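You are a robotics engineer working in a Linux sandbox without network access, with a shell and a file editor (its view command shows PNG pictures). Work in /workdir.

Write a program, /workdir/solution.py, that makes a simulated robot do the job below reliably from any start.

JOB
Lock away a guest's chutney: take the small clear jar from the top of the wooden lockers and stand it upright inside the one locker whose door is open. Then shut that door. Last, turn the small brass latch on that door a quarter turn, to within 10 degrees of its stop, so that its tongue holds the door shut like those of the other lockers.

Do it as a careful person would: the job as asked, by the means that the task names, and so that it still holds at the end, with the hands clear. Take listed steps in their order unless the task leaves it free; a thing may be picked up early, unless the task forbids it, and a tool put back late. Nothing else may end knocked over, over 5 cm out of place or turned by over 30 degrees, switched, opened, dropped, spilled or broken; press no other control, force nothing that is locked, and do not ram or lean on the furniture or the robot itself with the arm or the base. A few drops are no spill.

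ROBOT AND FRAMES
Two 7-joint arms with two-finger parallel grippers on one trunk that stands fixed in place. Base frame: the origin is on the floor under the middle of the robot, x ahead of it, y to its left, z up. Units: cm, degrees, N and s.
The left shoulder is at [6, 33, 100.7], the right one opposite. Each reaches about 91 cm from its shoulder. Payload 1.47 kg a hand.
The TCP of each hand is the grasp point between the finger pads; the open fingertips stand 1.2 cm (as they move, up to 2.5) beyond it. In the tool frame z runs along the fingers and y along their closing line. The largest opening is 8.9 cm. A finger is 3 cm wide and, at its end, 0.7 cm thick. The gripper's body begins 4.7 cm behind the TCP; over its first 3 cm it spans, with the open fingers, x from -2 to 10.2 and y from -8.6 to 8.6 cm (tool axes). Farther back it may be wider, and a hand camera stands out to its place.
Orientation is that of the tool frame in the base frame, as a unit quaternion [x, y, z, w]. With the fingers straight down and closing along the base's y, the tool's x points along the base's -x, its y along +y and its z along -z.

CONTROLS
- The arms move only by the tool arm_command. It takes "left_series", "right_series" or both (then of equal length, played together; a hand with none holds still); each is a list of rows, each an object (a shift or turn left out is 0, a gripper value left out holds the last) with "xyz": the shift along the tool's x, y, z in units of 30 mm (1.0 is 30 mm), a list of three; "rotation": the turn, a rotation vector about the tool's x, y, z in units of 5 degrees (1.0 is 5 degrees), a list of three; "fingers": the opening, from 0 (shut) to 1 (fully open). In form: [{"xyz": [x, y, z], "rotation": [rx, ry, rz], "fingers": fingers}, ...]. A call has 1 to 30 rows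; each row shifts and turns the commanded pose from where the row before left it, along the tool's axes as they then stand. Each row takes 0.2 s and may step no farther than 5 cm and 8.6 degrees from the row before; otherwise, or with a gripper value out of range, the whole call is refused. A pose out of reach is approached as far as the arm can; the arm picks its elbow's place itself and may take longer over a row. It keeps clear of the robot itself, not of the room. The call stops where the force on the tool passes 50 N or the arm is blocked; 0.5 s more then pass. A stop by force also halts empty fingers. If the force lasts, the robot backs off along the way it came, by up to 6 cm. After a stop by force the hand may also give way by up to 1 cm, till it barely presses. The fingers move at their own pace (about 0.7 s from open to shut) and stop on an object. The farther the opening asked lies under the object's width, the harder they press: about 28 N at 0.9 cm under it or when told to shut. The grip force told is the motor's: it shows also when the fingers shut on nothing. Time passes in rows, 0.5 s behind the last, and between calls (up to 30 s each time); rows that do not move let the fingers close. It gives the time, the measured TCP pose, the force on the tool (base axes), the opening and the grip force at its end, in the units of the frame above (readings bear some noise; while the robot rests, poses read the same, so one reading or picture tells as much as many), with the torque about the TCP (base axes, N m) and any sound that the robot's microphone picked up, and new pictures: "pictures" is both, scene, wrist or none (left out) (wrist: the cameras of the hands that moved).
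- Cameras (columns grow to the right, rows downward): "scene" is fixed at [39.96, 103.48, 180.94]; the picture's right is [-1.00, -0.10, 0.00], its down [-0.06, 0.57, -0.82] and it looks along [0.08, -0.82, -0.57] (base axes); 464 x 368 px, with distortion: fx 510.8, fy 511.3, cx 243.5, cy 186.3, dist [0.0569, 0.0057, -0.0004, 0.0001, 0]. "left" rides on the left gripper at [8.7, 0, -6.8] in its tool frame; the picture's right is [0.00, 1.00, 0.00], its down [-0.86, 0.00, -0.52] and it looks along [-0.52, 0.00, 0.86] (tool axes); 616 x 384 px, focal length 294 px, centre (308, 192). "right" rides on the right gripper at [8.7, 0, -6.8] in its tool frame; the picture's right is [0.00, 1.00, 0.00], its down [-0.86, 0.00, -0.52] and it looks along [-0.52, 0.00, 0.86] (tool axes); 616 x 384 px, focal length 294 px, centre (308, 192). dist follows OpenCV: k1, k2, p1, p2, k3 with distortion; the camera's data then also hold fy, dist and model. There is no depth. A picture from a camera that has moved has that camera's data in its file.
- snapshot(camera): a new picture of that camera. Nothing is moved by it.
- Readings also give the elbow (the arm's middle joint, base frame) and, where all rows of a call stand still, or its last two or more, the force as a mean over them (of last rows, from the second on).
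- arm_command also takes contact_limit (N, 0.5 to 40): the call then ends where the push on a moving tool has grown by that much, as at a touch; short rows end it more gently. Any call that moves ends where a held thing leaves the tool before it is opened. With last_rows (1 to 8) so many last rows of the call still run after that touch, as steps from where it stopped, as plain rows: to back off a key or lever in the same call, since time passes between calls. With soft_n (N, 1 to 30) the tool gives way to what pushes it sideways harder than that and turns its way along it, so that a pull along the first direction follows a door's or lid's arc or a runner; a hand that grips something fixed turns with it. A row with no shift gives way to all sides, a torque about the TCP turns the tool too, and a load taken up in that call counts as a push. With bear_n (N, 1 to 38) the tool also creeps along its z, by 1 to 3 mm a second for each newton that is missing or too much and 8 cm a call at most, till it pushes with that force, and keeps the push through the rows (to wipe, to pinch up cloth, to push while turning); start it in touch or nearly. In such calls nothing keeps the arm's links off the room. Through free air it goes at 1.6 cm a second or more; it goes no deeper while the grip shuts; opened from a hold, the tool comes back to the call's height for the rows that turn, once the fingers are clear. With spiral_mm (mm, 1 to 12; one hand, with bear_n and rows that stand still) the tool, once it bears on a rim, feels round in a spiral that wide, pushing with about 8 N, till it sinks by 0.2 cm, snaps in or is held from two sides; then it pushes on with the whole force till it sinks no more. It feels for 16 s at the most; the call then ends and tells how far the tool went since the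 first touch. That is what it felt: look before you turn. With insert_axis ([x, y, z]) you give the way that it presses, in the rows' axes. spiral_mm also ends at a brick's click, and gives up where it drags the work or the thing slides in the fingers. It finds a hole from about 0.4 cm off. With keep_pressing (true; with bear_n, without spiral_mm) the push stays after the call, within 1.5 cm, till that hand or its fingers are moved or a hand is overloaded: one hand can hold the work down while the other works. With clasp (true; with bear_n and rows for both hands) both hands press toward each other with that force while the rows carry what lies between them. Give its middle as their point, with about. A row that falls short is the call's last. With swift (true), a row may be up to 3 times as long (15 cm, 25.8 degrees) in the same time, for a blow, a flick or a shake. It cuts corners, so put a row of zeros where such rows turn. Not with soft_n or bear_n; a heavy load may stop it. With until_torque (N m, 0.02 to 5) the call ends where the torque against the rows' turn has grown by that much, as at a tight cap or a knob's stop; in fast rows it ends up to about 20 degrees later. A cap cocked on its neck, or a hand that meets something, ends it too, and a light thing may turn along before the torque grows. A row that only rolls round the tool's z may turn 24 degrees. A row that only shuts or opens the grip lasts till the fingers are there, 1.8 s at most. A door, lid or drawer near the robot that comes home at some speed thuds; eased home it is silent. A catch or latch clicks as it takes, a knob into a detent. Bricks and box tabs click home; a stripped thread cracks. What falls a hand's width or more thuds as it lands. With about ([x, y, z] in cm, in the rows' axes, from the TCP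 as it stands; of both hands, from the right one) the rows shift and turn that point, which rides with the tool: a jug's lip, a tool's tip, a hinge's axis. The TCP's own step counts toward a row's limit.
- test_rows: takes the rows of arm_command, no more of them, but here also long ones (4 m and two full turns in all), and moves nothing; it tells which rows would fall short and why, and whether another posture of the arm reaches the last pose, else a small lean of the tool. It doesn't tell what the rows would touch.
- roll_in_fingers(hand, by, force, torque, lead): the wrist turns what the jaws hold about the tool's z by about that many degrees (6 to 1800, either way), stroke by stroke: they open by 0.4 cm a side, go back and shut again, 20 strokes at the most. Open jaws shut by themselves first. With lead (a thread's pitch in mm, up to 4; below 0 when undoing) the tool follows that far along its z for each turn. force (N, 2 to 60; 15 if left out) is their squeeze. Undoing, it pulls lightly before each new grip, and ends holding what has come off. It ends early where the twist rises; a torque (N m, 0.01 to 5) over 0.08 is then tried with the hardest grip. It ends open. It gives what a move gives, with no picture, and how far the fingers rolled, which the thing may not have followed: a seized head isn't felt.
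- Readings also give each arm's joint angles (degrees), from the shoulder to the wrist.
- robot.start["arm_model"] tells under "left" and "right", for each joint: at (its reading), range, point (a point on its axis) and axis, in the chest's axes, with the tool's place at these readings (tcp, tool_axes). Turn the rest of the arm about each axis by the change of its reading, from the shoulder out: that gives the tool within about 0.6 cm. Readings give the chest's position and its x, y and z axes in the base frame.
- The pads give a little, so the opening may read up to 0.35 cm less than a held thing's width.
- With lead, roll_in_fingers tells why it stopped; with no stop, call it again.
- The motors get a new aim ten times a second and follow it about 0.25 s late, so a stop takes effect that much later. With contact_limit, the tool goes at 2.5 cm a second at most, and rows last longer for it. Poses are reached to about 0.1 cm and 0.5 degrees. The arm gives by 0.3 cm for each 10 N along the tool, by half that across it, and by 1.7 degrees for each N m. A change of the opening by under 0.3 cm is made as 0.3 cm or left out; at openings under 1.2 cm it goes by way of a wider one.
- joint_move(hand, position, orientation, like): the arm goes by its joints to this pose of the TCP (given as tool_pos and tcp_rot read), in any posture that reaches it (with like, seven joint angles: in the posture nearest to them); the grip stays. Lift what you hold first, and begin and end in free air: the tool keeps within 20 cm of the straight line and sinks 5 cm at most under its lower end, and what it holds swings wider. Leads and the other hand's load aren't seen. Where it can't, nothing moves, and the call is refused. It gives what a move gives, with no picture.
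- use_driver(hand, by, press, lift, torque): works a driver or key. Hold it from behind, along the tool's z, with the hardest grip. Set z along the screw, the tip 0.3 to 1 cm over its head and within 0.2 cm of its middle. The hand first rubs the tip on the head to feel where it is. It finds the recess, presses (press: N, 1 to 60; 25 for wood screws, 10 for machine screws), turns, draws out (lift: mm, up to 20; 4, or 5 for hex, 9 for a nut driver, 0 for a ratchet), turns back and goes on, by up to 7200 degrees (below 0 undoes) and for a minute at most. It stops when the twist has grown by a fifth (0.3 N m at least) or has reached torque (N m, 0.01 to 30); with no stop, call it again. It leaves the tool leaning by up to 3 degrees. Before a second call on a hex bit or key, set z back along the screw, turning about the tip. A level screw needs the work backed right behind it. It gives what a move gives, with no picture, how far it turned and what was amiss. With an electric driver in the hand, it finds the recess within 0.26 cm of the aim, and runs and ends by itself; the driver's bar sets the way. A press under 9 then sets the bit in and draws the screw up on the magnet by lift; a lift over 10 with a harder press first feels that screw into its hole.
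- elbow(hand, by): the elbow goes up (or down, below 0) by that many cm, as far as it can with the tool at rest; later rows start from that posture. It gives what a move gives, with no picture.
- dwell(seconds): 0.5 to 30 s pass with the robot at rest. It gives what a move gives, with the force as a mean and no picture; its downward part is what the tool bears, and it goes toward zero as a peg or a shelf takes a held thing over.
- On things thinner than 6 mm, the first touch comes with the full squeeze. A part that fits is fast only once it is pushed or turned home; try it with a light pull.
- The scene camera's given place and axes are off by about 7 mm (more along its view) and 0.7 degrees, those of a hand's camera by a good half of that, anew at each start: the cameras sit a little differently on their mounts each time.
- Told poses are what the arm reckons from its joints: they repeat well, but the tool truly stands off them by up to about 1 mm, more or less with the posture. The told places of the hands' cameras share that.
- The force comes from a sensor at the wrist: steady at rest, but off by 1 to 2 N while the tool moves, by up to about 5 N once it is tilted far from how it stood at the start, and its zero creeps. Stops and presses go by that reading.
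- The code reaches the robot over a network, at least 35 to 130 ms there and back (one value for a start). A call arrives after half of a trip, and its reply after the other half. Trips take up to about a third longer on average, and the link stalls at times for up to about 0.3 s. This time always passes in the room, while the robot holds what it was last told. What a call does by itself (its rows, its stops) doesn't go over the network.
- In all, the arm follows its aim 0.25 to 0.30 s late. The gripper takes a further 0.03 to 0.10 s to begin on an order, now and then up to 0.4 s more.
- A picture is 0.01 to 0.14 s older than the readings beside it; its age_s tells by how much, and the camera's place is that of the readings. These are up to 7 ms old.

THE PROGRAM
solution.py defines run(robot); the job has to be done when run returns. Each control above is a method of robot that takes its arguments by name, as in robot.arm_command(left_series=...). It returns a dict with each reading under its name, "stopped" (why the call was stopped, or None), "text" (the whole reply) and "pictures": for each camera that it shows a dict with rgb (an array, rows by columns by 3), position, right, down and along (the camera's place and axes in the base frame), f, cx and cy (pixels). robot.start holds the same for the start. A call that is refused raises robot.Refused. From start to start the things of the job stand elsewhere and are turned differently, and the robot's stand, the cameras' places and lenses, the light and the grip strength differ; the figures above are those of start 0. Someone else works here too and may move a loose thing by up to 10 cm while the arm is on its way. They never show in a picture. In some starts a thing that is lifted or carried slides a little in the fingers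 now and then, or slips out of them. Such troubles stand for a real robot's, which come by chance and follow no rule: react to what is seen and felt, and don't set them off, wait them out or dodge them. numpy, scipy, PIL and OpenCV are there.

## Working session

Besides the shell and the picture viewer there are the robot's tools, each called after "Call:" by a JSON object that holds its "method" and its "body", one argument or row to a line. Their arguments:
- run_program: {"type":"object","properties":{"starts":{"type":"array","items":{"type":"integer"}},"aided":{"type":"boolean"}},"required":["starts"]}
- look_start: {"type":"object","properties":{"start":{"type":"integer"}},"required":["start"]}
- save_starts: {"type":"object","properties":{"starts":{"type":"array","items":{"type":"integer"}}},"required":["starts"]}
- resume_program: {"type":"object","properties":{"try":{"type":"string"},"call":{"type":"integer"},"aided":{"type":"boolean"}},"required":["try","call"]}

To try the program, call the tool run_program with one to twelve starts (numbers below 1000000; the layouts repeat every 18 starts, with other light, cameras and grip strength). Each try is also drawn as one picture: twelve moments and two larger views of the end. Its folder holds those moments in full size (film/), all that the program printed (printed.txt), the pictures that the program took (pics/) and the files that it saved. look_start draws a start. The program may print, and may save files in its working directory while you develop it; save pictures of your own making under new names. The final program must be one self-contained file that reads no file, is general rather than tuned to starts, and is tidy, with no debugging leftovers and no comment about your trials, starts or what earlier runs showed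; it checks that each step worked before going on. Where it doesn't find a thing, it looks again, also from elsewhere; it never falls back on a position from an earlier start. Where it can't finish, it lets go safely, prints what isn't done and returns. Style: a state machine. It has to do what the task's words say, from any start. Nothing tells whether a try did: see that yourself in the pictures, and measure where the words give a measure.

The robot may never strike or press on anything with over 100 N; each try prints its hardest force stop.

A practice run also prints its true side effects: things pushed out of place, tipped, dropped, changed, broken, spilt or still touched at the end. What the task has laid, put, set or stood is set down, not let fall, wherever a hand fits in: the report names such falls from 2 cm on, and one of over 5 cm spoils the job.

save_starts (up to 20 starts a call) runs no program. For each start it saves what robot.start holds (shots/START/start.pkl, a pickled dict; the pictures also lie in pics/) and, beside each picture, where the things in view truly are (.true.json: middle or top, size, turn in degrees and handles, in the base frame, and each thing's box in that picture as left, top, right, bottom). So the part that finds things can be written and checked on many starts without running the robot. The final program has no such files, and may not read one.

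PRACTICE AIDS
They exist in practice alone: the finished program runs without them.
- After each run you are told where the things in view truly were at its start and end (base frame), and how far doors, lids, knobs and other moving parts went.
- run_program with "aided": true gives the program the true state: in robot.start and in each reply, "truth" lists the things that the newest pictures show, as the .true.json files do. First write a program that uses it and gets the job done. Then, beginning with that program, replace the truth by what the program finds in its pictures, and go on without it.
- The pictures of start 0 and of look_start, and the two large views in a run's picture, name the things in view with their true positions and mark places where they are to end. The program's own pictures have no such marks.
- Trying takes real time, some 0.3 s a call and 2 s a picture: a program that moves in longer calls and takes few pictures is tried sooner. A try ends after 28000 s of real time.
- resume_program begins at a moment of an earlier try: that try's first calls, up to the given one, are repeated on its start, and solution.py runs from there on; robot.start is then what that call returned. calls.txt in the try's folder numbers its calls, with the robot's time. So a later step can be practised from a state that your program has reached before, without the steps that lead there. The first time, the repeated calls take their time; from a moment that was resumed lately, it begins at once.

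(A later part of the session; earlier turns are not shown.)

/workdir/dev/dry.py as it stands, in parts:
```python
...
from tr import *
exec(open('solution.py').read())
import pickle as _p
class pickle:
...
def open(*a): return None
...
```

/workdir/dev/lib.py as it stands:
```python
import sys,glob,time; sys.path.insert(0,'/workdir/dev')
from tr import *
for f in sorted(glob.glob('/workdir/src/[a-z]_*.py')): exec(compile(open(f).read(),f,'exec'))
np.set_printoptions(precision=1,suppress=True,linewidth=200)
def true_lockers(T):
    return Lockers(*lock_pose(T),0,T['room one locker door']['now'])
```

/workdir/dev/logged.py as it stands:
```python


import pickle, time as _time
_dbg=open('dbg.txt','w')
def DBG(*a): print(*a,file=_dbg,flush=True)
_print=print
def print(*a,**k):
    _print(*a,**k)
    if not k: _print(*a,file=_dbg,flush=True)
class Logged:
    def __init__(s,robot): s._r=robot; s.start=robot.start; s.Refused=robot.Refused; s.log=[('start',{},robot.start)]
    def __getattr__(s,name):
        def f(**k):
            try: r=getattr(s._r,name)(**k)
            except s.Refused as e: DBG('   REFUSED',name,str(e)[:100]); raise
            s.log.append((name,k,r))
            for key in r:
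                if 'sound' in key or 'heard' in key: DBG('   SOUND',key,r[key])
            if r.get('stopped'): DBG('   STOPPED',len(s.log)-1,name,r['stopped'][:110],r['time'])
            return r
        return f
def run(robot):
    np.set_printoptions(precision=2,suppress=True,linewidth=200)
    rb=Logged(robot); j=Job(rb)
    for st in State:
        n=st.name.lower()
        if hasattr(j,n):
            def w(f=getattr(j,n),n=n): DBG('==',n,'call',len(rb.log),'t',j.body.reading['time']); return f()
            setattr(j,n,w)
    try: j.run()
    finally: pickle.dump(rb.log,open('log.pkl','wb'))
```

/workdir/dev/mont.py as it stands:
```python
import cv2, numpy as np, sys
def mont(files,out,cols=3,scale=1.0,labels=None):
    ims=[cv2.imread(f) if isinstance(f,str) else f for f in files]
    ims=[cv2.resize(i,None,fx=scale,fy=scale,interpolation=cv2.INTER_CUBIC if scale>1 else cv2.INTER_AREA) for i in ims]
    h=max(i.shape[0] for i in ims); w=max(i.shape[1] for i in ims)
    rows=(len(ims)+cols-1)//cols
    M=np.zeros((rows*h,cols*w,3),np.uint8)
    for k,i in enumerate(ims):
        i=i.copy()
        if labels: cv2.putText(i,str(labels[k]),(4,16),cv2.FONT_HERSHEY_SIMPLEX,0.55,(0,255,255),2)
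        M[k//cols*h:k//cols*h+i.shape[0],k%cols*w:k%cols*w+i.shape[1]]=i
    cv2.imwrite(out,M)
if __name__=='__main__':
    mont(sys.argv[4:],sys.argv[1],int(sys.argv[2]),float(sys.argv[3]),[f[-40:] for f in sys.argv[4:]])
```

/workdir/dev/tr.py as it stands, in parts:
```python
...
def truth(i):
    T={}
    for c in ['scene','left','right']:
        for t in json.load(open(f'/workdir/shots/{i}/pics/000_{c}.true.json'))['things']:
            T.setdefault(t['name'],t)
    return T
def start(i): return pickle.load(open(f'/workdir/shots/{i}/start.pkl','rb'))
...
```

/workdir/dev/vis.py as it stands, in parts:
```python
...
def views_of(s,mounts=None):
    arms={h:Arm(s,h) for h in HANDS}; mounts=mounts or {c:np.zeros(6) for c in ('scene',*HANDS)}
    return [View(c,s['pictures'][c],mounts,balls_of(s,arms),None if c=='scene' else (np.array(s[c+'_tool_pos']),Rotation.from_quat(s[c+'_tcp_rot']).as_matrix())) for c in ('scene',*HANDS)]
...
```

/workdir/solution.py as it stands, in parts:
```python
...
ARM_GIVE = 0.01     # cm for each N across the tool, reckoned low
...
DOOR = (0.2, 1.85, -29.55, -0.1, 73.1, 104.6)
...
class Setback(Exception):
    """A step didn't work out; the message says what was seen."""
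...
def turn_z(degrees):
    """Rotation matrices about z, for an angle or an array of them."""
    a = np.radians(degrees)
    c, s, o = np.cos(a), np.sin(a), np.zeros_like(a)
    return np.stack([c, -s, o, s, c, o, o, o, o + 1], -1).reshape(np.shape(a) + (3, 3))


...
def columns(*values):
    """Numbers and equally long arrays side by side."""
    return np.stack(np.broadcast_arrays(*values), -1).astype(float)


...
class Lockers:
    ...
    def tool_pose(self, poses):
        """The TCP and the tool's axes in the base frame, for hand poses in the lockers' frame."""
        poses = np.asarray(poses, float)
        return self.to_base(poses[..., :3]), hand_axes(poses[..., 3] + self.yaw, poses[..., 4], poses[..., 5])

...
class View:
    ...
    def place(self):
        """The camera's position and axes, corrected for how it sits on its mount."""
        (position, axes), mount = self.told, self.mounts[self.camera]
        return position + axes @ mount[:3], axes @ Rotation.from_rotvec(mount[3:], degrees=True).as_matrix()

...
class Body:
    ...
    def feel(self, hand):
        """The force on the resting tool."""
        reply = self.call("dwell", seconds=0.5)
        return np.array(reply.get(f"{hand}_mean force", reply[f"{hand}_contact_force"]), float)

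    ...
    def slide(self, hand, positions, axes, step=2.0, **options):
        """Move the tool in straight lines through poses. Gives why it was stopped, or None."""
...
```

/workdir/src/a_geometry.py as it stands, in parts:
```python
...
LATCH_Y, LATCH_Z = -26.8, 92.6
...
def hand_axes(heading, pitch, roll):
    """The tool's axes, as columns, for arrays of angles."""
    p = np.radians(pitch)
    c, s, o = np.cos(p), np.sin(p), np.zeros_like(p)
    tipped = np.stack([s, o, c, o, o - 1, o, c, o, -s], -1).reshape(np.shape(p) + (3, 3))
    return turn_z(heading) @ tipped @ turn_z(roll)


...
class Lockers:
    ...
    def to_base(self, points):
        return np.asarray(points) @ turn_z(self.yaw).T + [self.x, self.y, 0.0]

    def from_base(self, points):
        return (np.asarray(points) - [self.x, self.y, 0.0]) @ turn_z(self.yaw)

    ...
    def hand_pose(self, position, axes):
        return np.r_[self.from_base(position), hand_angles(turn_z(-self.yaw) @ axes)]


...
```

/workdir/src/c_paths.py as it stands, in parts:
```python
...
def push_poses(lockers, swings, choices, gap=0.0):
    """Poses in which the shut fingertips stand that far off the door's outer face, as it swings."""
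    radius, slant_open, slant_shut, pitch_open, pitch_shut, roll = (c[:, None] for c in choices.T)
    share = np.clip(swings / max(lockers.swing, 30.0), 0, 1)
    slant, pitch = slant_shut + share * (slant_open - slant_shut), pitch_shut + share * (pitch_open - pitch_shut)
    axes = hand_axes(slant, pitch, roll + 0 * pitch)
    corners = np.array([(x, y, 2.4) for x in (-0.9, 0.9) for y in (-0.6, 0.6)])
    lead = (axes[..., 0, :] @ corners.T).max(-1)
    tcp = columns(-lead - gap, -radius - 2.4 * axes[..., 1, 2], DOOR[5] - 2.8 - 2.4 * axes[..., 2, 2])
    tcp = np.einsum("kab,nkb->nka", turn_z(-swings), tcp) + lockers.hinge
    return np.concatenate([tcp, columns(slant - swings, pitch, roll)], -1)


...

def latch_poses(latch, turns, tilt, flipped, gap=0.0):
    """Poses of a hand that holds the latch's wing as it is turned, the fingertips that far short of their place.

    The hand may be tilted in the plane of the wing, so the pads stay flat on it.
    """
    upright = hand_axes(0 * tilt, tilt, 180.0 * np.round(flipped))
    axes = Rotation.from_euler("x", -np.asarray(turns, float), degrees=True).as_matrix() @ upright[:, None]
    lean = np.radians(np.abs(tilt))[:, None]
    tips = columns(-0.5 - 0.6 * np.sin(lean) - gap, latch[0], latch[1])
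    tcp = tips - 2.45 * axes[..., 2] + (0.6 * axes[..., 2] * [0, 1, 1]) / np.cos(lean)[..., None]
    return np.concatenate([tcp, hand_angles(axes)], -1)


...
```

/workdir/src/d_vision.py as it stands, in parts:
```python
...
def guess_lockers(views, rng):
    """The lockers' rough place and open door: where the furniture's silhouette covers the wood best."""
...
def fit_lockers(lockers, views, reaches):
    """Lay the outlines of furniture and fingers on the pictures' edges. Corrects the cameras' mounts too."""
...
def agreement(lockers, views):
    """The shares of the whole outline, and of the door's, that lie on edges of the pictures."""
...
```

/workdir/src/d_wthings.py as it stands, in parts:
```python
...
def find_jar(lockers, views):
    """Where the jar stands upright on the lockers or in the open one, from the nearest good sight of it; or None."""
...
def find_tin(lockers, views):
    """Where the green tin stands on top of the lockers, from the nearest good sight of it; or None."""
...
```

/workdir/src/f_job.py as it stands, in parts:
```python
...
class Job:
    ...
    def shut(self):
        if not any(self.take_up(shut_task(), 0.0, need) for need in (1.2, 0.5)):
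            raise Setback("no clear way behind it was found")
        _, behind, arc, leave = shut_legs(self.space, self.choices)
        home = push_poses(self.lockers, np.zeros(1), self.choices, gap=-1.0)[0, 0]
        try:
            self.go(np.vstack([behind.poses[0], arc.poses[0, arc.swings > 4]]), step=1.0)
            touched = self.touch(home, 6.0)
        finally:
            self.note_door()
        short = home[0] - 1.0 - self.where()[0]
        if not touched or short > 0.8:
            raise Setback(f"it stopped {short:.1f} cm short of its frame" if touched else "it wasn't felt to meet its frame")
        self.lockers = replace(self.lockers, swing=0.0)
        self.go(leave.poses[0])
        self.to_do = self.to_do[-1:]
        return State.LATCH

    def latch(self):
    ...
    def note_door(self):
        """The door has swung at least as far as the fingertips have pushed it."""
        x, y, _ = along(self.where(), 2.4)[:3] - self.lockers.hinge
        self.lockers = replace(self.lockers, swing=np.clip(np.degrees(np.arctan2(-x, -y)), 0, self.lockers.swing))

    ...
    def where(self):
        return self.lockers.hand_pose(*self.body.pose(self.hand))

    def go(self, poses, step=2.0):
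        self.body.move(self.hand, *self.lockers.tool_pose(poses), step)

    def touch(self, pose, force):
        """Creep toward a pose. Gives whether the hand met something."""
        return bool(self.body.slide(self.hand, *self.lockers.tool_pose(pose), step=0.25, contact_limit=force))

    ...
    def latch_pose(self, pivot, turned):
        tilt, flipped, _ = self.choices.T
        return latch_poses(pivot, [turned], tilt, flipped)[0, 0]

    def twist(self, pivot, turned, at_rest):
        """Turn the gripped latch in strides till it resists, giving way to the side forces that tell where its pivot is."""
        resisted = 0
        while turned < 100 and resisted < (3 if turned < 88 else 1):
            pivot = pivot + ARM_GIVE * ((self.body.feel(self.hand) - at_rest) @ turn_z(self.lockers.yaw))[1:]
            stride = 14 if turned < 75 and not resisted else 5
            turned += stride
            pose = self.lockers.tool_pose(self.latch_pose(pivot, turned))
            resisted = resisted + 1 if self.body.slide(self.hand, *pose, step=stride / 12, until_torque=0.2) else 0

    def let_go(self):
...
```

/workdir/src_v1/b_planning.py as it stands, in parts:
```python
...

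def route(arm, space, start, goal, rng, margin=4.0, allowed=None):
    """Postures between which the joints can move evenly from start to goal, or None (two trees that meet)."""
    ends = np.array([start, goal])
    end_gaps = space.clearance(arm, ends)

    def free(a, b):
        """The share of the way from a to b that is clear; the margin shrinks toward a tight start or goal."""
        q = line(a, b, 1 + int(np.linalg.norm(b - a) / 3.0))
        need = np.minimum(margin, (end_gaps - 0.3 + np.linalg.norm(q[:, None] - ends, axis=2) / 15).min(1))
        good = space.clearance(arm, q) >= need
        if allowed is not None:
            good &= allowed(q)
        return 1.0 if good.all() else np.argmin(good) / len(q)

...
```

```bash
cd /workdir; cat dev/vis.py; cat > dev/all54.py <<'P'
exec(open('/workdir/dev/vis.py').read())
np.set_printoptions(precision=2)
TIN={}
for i in range(54):
    T=truth(i)
    if 'jackfruit tin' in T: TIN[i%18]=np.array(T['jackfruit tin']['centre'])
for i in range(int(sys.argv[1]),int(sys.argv[2])):
    V=views_of(start(i)); TT=truth(i); T=true_lockers(TT); rng=np.random.default_rng(0)
    L=fit_lockers(guess_lockers(V,rng),V,(24,14,8,5,3))
    pickle.dump((L.__dict__,V[0].mounts),open(f'shots/{i}/fit.pkl','wb'))
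    def e(p,q): return '-' if p is None else (L.to_base(p)-q)[:2] if q is not None else ('at',p[:2].round(1).tolist())
    print(i,np.array(agreement(L,V)),'latch',T.from_base(L.to_base([0,LATCH_Y,0]))[:2]-[0,LATCH_Y],'sw %.1f'%(L.swing-T.swing),'jar',e(find_jar(L,V),TT['chutney jar']['centre']),e(find_jar(L,V[:1]),TT['chutney jar']['centre']),'tin',e(find_tin(L,V),TIN.get(i%18)),flush=True)
P
export OMP_NUM_THREADS=1; python3 dev/all54.py 0 27 > /tmp/a.txt 2>&1 & python3 dev/all54.py 27 54 > /tmp/b.txt 2>&1; wait; cat /tmp/a.txt /tmp/b.txt
```

```text
exec(open('/workdir/dev/lib.py').read())
from mont import mont
def balls_of(s,arms):
    cs=[arms[h].balls(np.array(s[h+'_joint angles'],float)[None],np.vstack([PALM,finger_balls(s[h+'_opening'])])) for h in HANDS]
    return np.vstack([c[0] for c,r in cs]),np.concatenate([r for c,r in cs])
def views_of(s,mounts=None):
    arms={h:Arm(s,h) for h in HANDS}; mounts=mounts or {c:np.zeros(6) for c in ('scene',*HANDS)}
    return [View(c,s['pictures'][c],mounts,balls_of(s,arms),None if c=='scene' else (np.array(s[c+'_tool_pos']),Rotation.from_quat(s[c+'_tcp_rot']).as_matrix())) for c in ('scene',*HANDS)]
def base_img(v,S=2):
    return cv2.resize((255*(v.rgb[...,::-1]/255.)**0.7).astype(np.uint8),None,fx=S,fy=S,interpolation=cv2.INTER_CUBIC)
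def dots(im,px,col,S=2,r=1):
    for p in px: cv2.circle(im,tuple(int(x) for x in ((p+.5)*S-.5)*8),r*8,col,-1,cv2.LINE_AA,3)
def show_outline(L,v,reach=8,S=2):
    im=base_img(v,S); P,od,n,e,f=wood_outline(L,v,reach); px=v.project(placed(L,P,od))
    dots(im,px[f],(0,255,0),S); dots(im,px[~f],(255,0,255),S); dots(im,e[f],(255,255,0),S); return im
0 [0.63 0.68] latch [0.18 0.11] sw 0.1 jar [ 0.17 -0.08] [ 0.17 -0.08] tin ('at', [15.6, -19.1])
1 [0.57 0.59] latch [-0.02 -0.07] sw 0.1 jar [-0.03 -0.15] [-0.03 -0.15] tin -
2 [0.67 0.74] latch [-0.    0.03] sw -0.0 jar [-0.07 -0.02] [ 0.16 -0.22] tin [ 0.23 -0.16]
3 [0.63 0.88] latch [-0.08 -0.04] sw -0.2 jar [-0.19 -0.14] [-0.19 -0.14] tin ('at', [14.9, -22.3])
4 [0.64 0.78] latch [-0.06 -0.  ] sw -0.1 jar [ 0.02 -0.2 ] [ 0.02 -0.2 ] tin [-0.   -0.11]
5 [0.63 0.86] latch [-0.02  0.1 ] sw -0.3 jar [-0.1   0.08] [-0.1   0.08] tin ('at', [22.9, -9.6])
6 [0.62 0.73] latch [-0.13  0.07] sw 0.5 jar [-0.35  0.24] [-0.35  0.24] tin [-0.24  0.18]
7 [0.57 0.88] latch [0.03 0.1 ] sw -0.3 jar [-0.13 -0.11] [-0.13 -0.11] tin ('at', [22.1, -9.3])
8 [0.73 0.91] latch [-0.05 -0.16] sw -0.1 jar [-0.19 -0.25] [-0.19 -0.25] tin ('at', [22.1, -9.3])
9 [0.72 0.75] latch [-0.13 -0.13] sw -0.1 jar [-0.03 -0.34] [-0.03 -0.34] tin [ 0.01 -0.37]
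10 [0.63 0.83] latch [0.02 0.07] sw -0.2 jar [ 0.03 -0.02] [ 0.03 -0.02] tin [ 0.08 -0.05]
11 [0.54 0.82] latch [ 0.28 -0.03] sw 0.1 jar [ 0.18 -0.47] [ 0.18 -0.47] tin ('at', [22.7, -9.5])
12 [0.73 0.75] latch [-0.04  0.01] sw -0.1 jar [ 0.18 -0.11] [-0.03  0.12] tin [-0.81 -1.39]
13 [0.6  0.71] latch [-0.04 -0.07] sw 0.1 jar [ 0.09 -0.21] [ 0.09 -0.21] tin [ 0.05 -0.1 ]
14 [0.61 0.67] latch [-0.1   0.13] sw 0.2 jar [-0.07  0.19] [-0.62 -0.35] tin -
15 [0.67 0.9 ] latch [-0.05  0.02] sw -0.3 jar [ 0.11 -0.28] [ 0.11 -0.28] tin [-0.   -0.33]
16 [0.64 0.75] latch [ 0.02 -0.04] sw 0.2 jar [ 0.03 -0.18] [ 0.03 -0.18] tin [-0.   -0.05]
17 [0.59 0.9 ] latch [-0.12 -0.1 ] sw 0.1 jar [-0.25 -0.01] [-0.25 -0.01] tin [-0.18 -0.04]
18 [0.58 0.8 ] latch [-0.12 -0.11] sw -0.1 jar [-0.19 -0.23] [-0.19 -0.23] tin ('at', [15.1, -18.8])
19 [0.7  0.84] latch [-0.02 -0.21] sw 0.1 jar [-0.04 -0.24] [-0.04 -0.24] tin [ 0.24 -0.39]
20 [0.64 0.71] latch [-0.08  0.04] sw 0.1 jar [-0.04 -0.04] [-0.04 -0.04] tin [-0.11  0.13]
21 [0.59 0.82] latch [-0.11  0.08] sw -0.3 jar [-0.12 -0.15] [-0.12 -0.15] tin ('at', [14.9, -22.4])
22 [0.61 0.85] latch [-0.12 -0.1 ] sw 0.1 jar [-0.06 -0.16] [-0.06 -0.16] tin [ 0.07 -0.24]
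23 [0.7  0.92] latch [-0.04  0.1 ] sw -0.3 jar [-0.09  0.05] [-0.09  0.05] tin ('at', [22.9, -9.7])
24 [0.59 0.73] latch [-0.1  -0.01] sw 0.1 jar [-0.11  0.18] [-0.11  0.18] tin [-0.31  0.12]
25 [0.61 0.88] latch [0.05 0.13] sw -0.2 jar [0.04 0.11] [0.04 0.11] tin ('at', [22.2, -9.4])
26 [0.61 0.92] latch [-0.08  0.1 ] sw -0.3 jar [-0.01 -0.02] [-0.02 -0.06] tin ('at', [22.1, -9.5])
27 [0.75 0.85] latch [-0.06 -0.13] sw -0.2 jar [-0.09 -0.29] [-0.09 -0.29] tin [-0.28 -0.16]
28 [0.59 0.77] latch [-0.04  0.06] sw -0.0 jar [ 0.02 -0.16] [ 0.02 -0.16] tin [-0.08 -0.13]
29 [0.58 0.86] latch [-0.05  0.06] sw -0.3 jar [-0.11 -0.29] [-0.11 -0.29] tin ('at', [23.1, -9.8])
30 [0.83 0.91] latch [-0.04  0.01] sw -0.1 jar [0.14 0.04] [-0.03 -0.02] tin [-0.08 -0.26]
31 [0.68 0.87] latch [-0.02 -0.09] sw -0.1 jar [-0.04 -0.16] [-0.04 -0.16] tin [ 0.04 -0.07]
32 [0.65 0.87] latch [ 0.01 -0.04] sw -0.1 jar [ 0.06 -0.13] [ 0.06 -0.13] tin -
33 [0.71 0.77] latch [-0.06  0.06] sw -0.2 jar [-0.17 -0.1 ] [-0.17 -0.1 ] tin [ 1.6 -0.9]
34 [0.71 0.89] latch [ 0.01 -0.06] sw 0.1 jar [-0.09 -0.06] [-0.09 -0.06] tin [-0.07 -0.  ]
35 [0.67 0.9 ] latch [-0.01  0.08] sw -0.1 jar [-0.09 -0.06] [-0.09 -0.06] tin [0.01 0.01]
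36 [0.55 0.83] latch [-0.62 -0.11] sw -1.0 jar [-0.91 -0.08] [-0.91 -0.08] tin ('at', [14.9, -19.2])
37 [0.6  0.64] latch [ 0.1 -0.1] sw -0.0 jar [ 0.11 -0.26] [ 0.11 -0.26] tin -
38 [0.58 0.79] latch [ 0.04 -0.03] sw 0.1 jar [ 0.01 -0.08] [ 0.01 -0.08] tin [-0.09  0.02]
39 [0.58 0.83] latch [ 0.28 -0.24] sw 0.3 jar [ 0.22 -0.32] [ 0.07 -0.37] tin ('at', [15.1, -22.3])
40 [0.62 0.85] latch [ 0.07 -0.01] sw 0.0 jar [ 0.07 -0.08] [ 0.07 -0.08] tin [ 0.07 -0.22]
41 [0.64 0.81] latch [0.48 0.1 ] sw 0.5 jar [ 0.33 -0.05] [ 0.33 -0.05] tin ('at', [22.6, -9.2])
42 [0.56 0.8 ] latch [-0.14  0.1 ] sw -0.0 jar [-0.08  0.03] [-0.08  0.03] tin [-0.06 -0.08]
43 [0.58 0.81] latch [0.17 0.17] sw -0.3 jar [0.38 0.37] [ 0.06 -0.  ] tin ('at', [22.4, -9.4])
44 [0.61 0.81] latch [-0.01 -0.08] sw -0.1 jar [-0.05 -0.13] [-0.06 -0.11] tin ('at', [22.2, -9.6])
45 [0.67 0.89] latch [ 0.   -0.08] sw -0.1 jar [ 0.11 -0.37] [ 0.11 -0.37] tin [ 0.11 -0.31]
46 [0.65 0.81] latch [-0.01  0.13] sw -0.1 jar [-0.01  0.06] [-0.01  0.06] tin [0.05 0.21]
47 [0.63 0.9 ] latch [-0.06  0.08] sw -0.1 jar [ 0.   -0.21] [ 0.   -0.21] tin ('at', [22.5, -9.2])
48 [0.75 0.75] latch [-0.08 -0.11] sw -0.1 jar [-0.04  0.05] [-0.24  0.24] tin [-0.74 -0.73]
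49 [0.61 0.77] latch [-0.02 -0.08] sw 0.0 jar [-0.   -0.26] [-0.   -0.26] tin [-0.08 -0.15]
50 [0.66 0.7 ] latch [-0.11 -0.07] sw 0.1 jar [-0.14 -0.14] [-0.1  -0.22] tin ('at', [24.0, -9.3])
51 [0.62 0.94] latch [-0.06 -0.06] sw -0.1 jar [-0.14 -0.03] [-0.06 -0.21] tin [-0.02 -0.36]
52 [0.71 0.75] latch [-0.02 -0.09] sw 0.1 jar [ 0.01 -0.27] [ 0.01 -0.27] tin [ 0.24 -0.34]
53 [0.66 0.79] latch [-0.09 -0.03] sw 0.0 jar [-0.24 -0.07] [-0.24 -0.07] tin [-0.04 -0.19]
```

```bash
cd /workdir; cat dev/tr.py; cat > dev/touchstat.py <<'P'
exec(open('/workdir/dev/lib.py').read())
import re,pickle
np.set_printoptions(precision=2)
for run in sorted(glob.glob('runs/01[0134]_*')):
    try: log=pickle.load(open(run+'/log.pkl','rb'))
    except Exception: continue
    T=true_lockers({t['name']:t for t in log[0][2]['truth']})
    for i,(n,k,r) in enumerate(log):
        if n=='arm_command' and k.get('contact_limit')==6.0 and r.get('stopped'):
            h='left' if 'left_series' in k else 'right'
            if r[h+'_opening']>0.2: continue
            p=T.hand_pose(np.array(r[h+'_tool_pos']),Rotation.from_quat(r[h+'_tcp_rot']).as_matrix())
            ax=hand_axes(*p[3:]); c=np.array([(x,y,2.4) for x in (-.9,.9) for y in (-.6,.6)])
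            print(run[5:],i,h,p,'lead X %.2f'%(p[0]+(ax[0]@c.T).max()),r[h+'_contact_force'])
P
python3 dev/touchstat.py
```

```text
import json,pickle,glob,numpy as np
def truth(i):
    T={}
    for c in ['scene','left','right']:
        for t in json.load(open(f'/workdir/shots/{i}/pics/000_{c}.true.json'))['things']:
            T.setdefault(t['name'],t)
    return T
def start(i): return pickle.load(open(f'/workdir/shots/{i}/start.pkl','rb'))
if __name__=='__main__':
  for i in range(18):
    T=truth(i); s=start(i)
    print('==',i,s['left_tool_pos'],s['right_tool_pos'],s['chest position'],'cam',s['pictures']['scene']['position'])
    for n,t in T.items():
        if 'drawer' in n or 'key' in n: continue
        if 'door' in n or 'latch' in n:
            if t['now']==0: continue
        print('   ',{k:v for k,v in t.items() if k not in('box','moves','tilt')})
def lock_pose(T):
    d=T['room one locker door']; v=np.array(d['centre'][:2])-d['pivot'][:2]
    yaw=np.degrees(np.arctan2(v[1],v[0]))-(np.degrees(np.arctan2(-14.8,1.0))-d['now'])
    return np.array([d['pivot'][0],d['pivot'][1],(round(yaw/5)*5+180)%360-180])
010_start0 60 left [ -2.7  -21.5  102.36   6.79  15.57  58.  ] lead X -0.09 [-0.6, 1.1, 0.8]
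010_start4 54 left [ -2.77 -19.79 102.81 -13.73  26.49 -25.34] lead X -0.22 [-1.1, 0.4, 0.3]
010_start9 52 left [ -2.76 -20.45 103.32  -2.3   36.35 179.5 ] lead X -0.27 [-0.3, 0.0, -0.3]
011_start15 57 left [ -2.75 -19.42 102.28 -31.12  10.96 129.02] lead X -0.16 [-2.1, -0.2, 0.9]
011_start2 58 left [ -2.73 -18.88 102.95  -4.3   29.08  11.31] lead X -0.12 [-0.1, 1.0, 0.4]
011_start8 54 left [ -2.75 -22.09 103.33 -14.48  38.35 167.94] lead X -0.28 [-1.1, 0.5, -0.1]
013_start1 79 left [ -2.76 -17.57 102.98  -4.33  29.42 -10.71] lead X -0.22 [-0.4, 1.9, -1.1]
013_start12 83 right [ -2.68 -22.61 102.45  -9.91  15.25 160.9 ] lead X -0.08 [0.3, 0.3, 0.9]
013_start14 63 left [ -2.75 -21.98 102.74  -5.31  24.96  10.64] lead X -0.13 [-1.6, -0.1, 0.0]
013_start16 85 left [ -2.77 -20.53 102.99  -5.4   31.44  -9.87] lead X -0.25 [-2.0, 1.9, 0.0]
013_start16 112 left [ -2.57 -22.36 102.13  -4.68  10.09 -26.04] lead X -0.04 [-2.0, 1.8, -0.3]
013_start17 103 left [ -2.63 -22.55 102.33   0.    14.95 180.  ] lead X -0.08 [0.4, 0.9, 0.9]
013_start3 65 left [ -2.49 -22.97 102.26  -5.96  13.83 -78.15] lead X 0.09 [-1.5, -0.2, 0.3]
013_start6 64 left [ -2.76 -21.88 102.85  -1.92  26.95 166.1 ] lead X -0.17 [-1.1, 0.6, 0.3]
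013_start7 89 left [ -2.38 -25.22 102.25 -12.15   9.85  30.94] lead X 0.13 [-0.4, 1.1, -1.5]
014_start10 54 left [  -2.61  -20.45  102.41   -2.03   13.21 -177.05] lead X -0.04 [-0.3, 4.6, -1.3]
014_start11 64 left [ -2.76 -24.47 102.78   6.46  23.02  24.8 ] lead X -0.17 [-0.3, 0.5, 0.1]
014_start11 96 right [ -2.57 -22.59 102.09   0.38  10.25  11.65] lead X -0.03 [-0.4, 1.0, 0.0]
014_start12 101 right [  -2.53  -22.29  102.26   -5.98   11.64 -156.38] lead X 0.04 [0.7, 1.0, 0.6]
014_start13 62 left [ -2.78 -19.01 103.   -17.61  29.74  -7.25] lead X -0.19 [-0.8, 0.4, 0.4]
014_start13 79 left [ -2.65 -23.7  102.52  -0.5   16.26  -5.8 ] lead X -0.08 [1.3, 0.9, -0.7]
014_start17 101 left [ -2.66 -22.54 102.67   0.4   20.28 -31.88] lead X -0.03 [0.1, -0.5, 1.4]
014_start5 58 left [ -2.76 -25.   102.89 -23.12  24.85 -46.92] lead X -0.25 [0.2, 1.3, 0.1]
```

```bash
cd /workdir; sed -i 's/(x,y,2.4) for x in (-.9,.9) for y in (-.6,.6)/(x,y,2.42) for x in (-1.45,1.45) for y in (-.7,.7)/' dev/touchstat.py; python3 dev/touchstat.py | awk '{print $1,$2,$(NF-4),$(NF-3)}' | tr '\n' ';'
```

```text
010_start0 60 X 0.08;010_start4 54 X 0.07;010_start9 52 X 0.07;011_start15 57 X 0.15;011_start2 58 X 0.16;011_start8 54 X 0.10;013_start1 79 X 0.07;013_start12 83 X 0.11;013_start14 63 X 0.13;013_start16 85 X 0.05;013_start16 112 X 0.09;013_start17 103 X 0.08;013_start3 65 X 0.21;013_start6 64 X 0.10;013_start7 89 X 0.19;014_start10 54 X 0.11;014_start11 64 X 0.08;014_start11 96 X 0.09;014_start12 101 X 0.16;014_start13 62 X 0.13;014_start13 79 X 0.09;014_start17 101 X 0.16;014_start5 58 X 0.07;
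```

```bash
cd /workdir; python3 - <<'P'
import re
def sub(f,a,b):
    s=open(f).read(); assert s.count(a)==1,(f,a,s.count(a)); open(f,'w').write(s.replace(a,b))
sub('src/c_paths.py',"(x, y, 2.4) for x in (-0.9, 0.9) for y in (-0.6, 0.6)","(x, y, 2.42) for x in (-1.45, 1.45) for y in (-0.7, 0.7)")
sub('src/c_paths.py',"tcp = columns(-lead - gap, ","tcp = columns(DOOR[0] - 0.1 - lead - gap, ")
sub('src/c_paths.py','''def latch_poses(latch, turns, tilt, flipped, gap=0.0):
    """Poses of a hand that holds the latch's wing as it is turned, the fingertips that far short of their place.
''','''def latch_poses(latch, turns, tilt, flipped):
    """Poses of a hand that holds the latch's wing as it is turned.
''')
sub('src/c_paths.py',"tips = columns(-0.5 - 0.6 * np.sin(lean) - gap, latch[0], latch[1])","tips = columns(-0.7 - 1.1 * np.sin(lean), latch[0], latch[1])")
sub('src/b_planning.py',", margin=4.0, allowed=None):",", margin=4.0):")
sub('src/b_planning.py','''        if allowed is not None:
            good &= allowed(q)
''','')
sub('src/f_job.py','''        home = push_poses(self.lockers, np.zeros(1), self.choices, gap=-1.0)[0, 0]
        try:
            self.go(np.vstack([behind.poses[0], arc.poses[0, arc.swings > 4]]), step=1.0)
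            touched = self.touch(home, 6.0)
        finally:
            self.note_door()
        short = home[0] - 1.0 - self.where()[0]
        if not touched or short > 0.8:
            raise Setback(f"it stopped {short:.1f} cm short of its frame" if touched else "it wasn't felt to meet its frame")
        self.lockers = replace(self.lockers, swing=0.0)
''','''        home = arc.poses[0, -1]
        try:
            self.go(np.vstack([behind.poses[0], arc.poses[0, arc.swings > 4]]), step=1.0)
            touched = self.touch(home + [1.5, 0, 0, 0, 0, 0], 6.0)
        finally:
            self.note_door()
        short = home[0] - self.where()[0]
        if not touched or short > 1.0:
            raise Setback(f"it stopped {short:.1f} cm short of its frame" if touched else "it wasn't felt to meet its frame")
        x, y, _ = self.lockers.to_base([-short, 0, 0])      # the touch tells better than the pictures where the front is
        self.lockers = replace(self.lockers, x=x, y=y, swing=0.0)
        DBG("   short", round(short, 2))
''')
sub('src/f_job.py','''        """Turn the gripped latch in strides till it resists, giving way to the side forces that tell where its pivot is."""
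        resisted = 0
        while turned < 100 and resisted < (3 if turned < 88 else 1):
            pivot = pivot + ARM_GIVE * ((self.body.feel(self.hand) - at_rest) @ turn_z(self.lockers.yaw))[1:]
            stride = 14 if turned < 75 and not resisted else 5
            turned += stride
            pose = self.lockers.tool_pose(self.latch_pose(pivot, turned))
            resisted = resisted + 1 if self.body.slide(self.hand, *pose, step=stride / 12, until_torque=0.2) else 0
''','''        """Turn the gripped latch in strides till it resists, each time giving way to the force on the hand."""
        resisted = 0
        while turned < 100 and resisted < (3 if turned < 88 else 1):
            stride = 14 if turned < 75 and not resisted else 5
            (before, after), (_, axes) = self.lockers.tool_pose([self.latch_pose(pivot, turned + k) for k in (0, stride)])
            relief = ARM_GIVE * (self.body.feel(self.hand) - at_rest)
            position = self.body.pose(self.hand)[0] + relief + after - before
            resisted = resisted + 1 if self.body.slide(self.hand, position, axes, step=stride / 12, until_torque=0.2) else 0
            turned += stride
''')
P
cat > dev/build.sh <<'E'
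#!/bin/bash
cd /workdir; python3 - "$@" <<'P'
import glob,sys,re
s='\n\n\n'.join(open(f).read().strip('\n') for f in sorted(glob.glob('src/[a-z]_*.py')))+'\n'
if not sys.argv[1:]: s=re.sub(r'(?m)^ *DBG\(.*\n','',s)
for extra in sys.argv[1:]: s+=open(extra).read()
open('solution.py','w').write(s); compile(s,'s','exec'); print(len(s.splitlines()),'lines')
P
E
dev/build.sh dev/logged.py
```

```text
1483 lines
```

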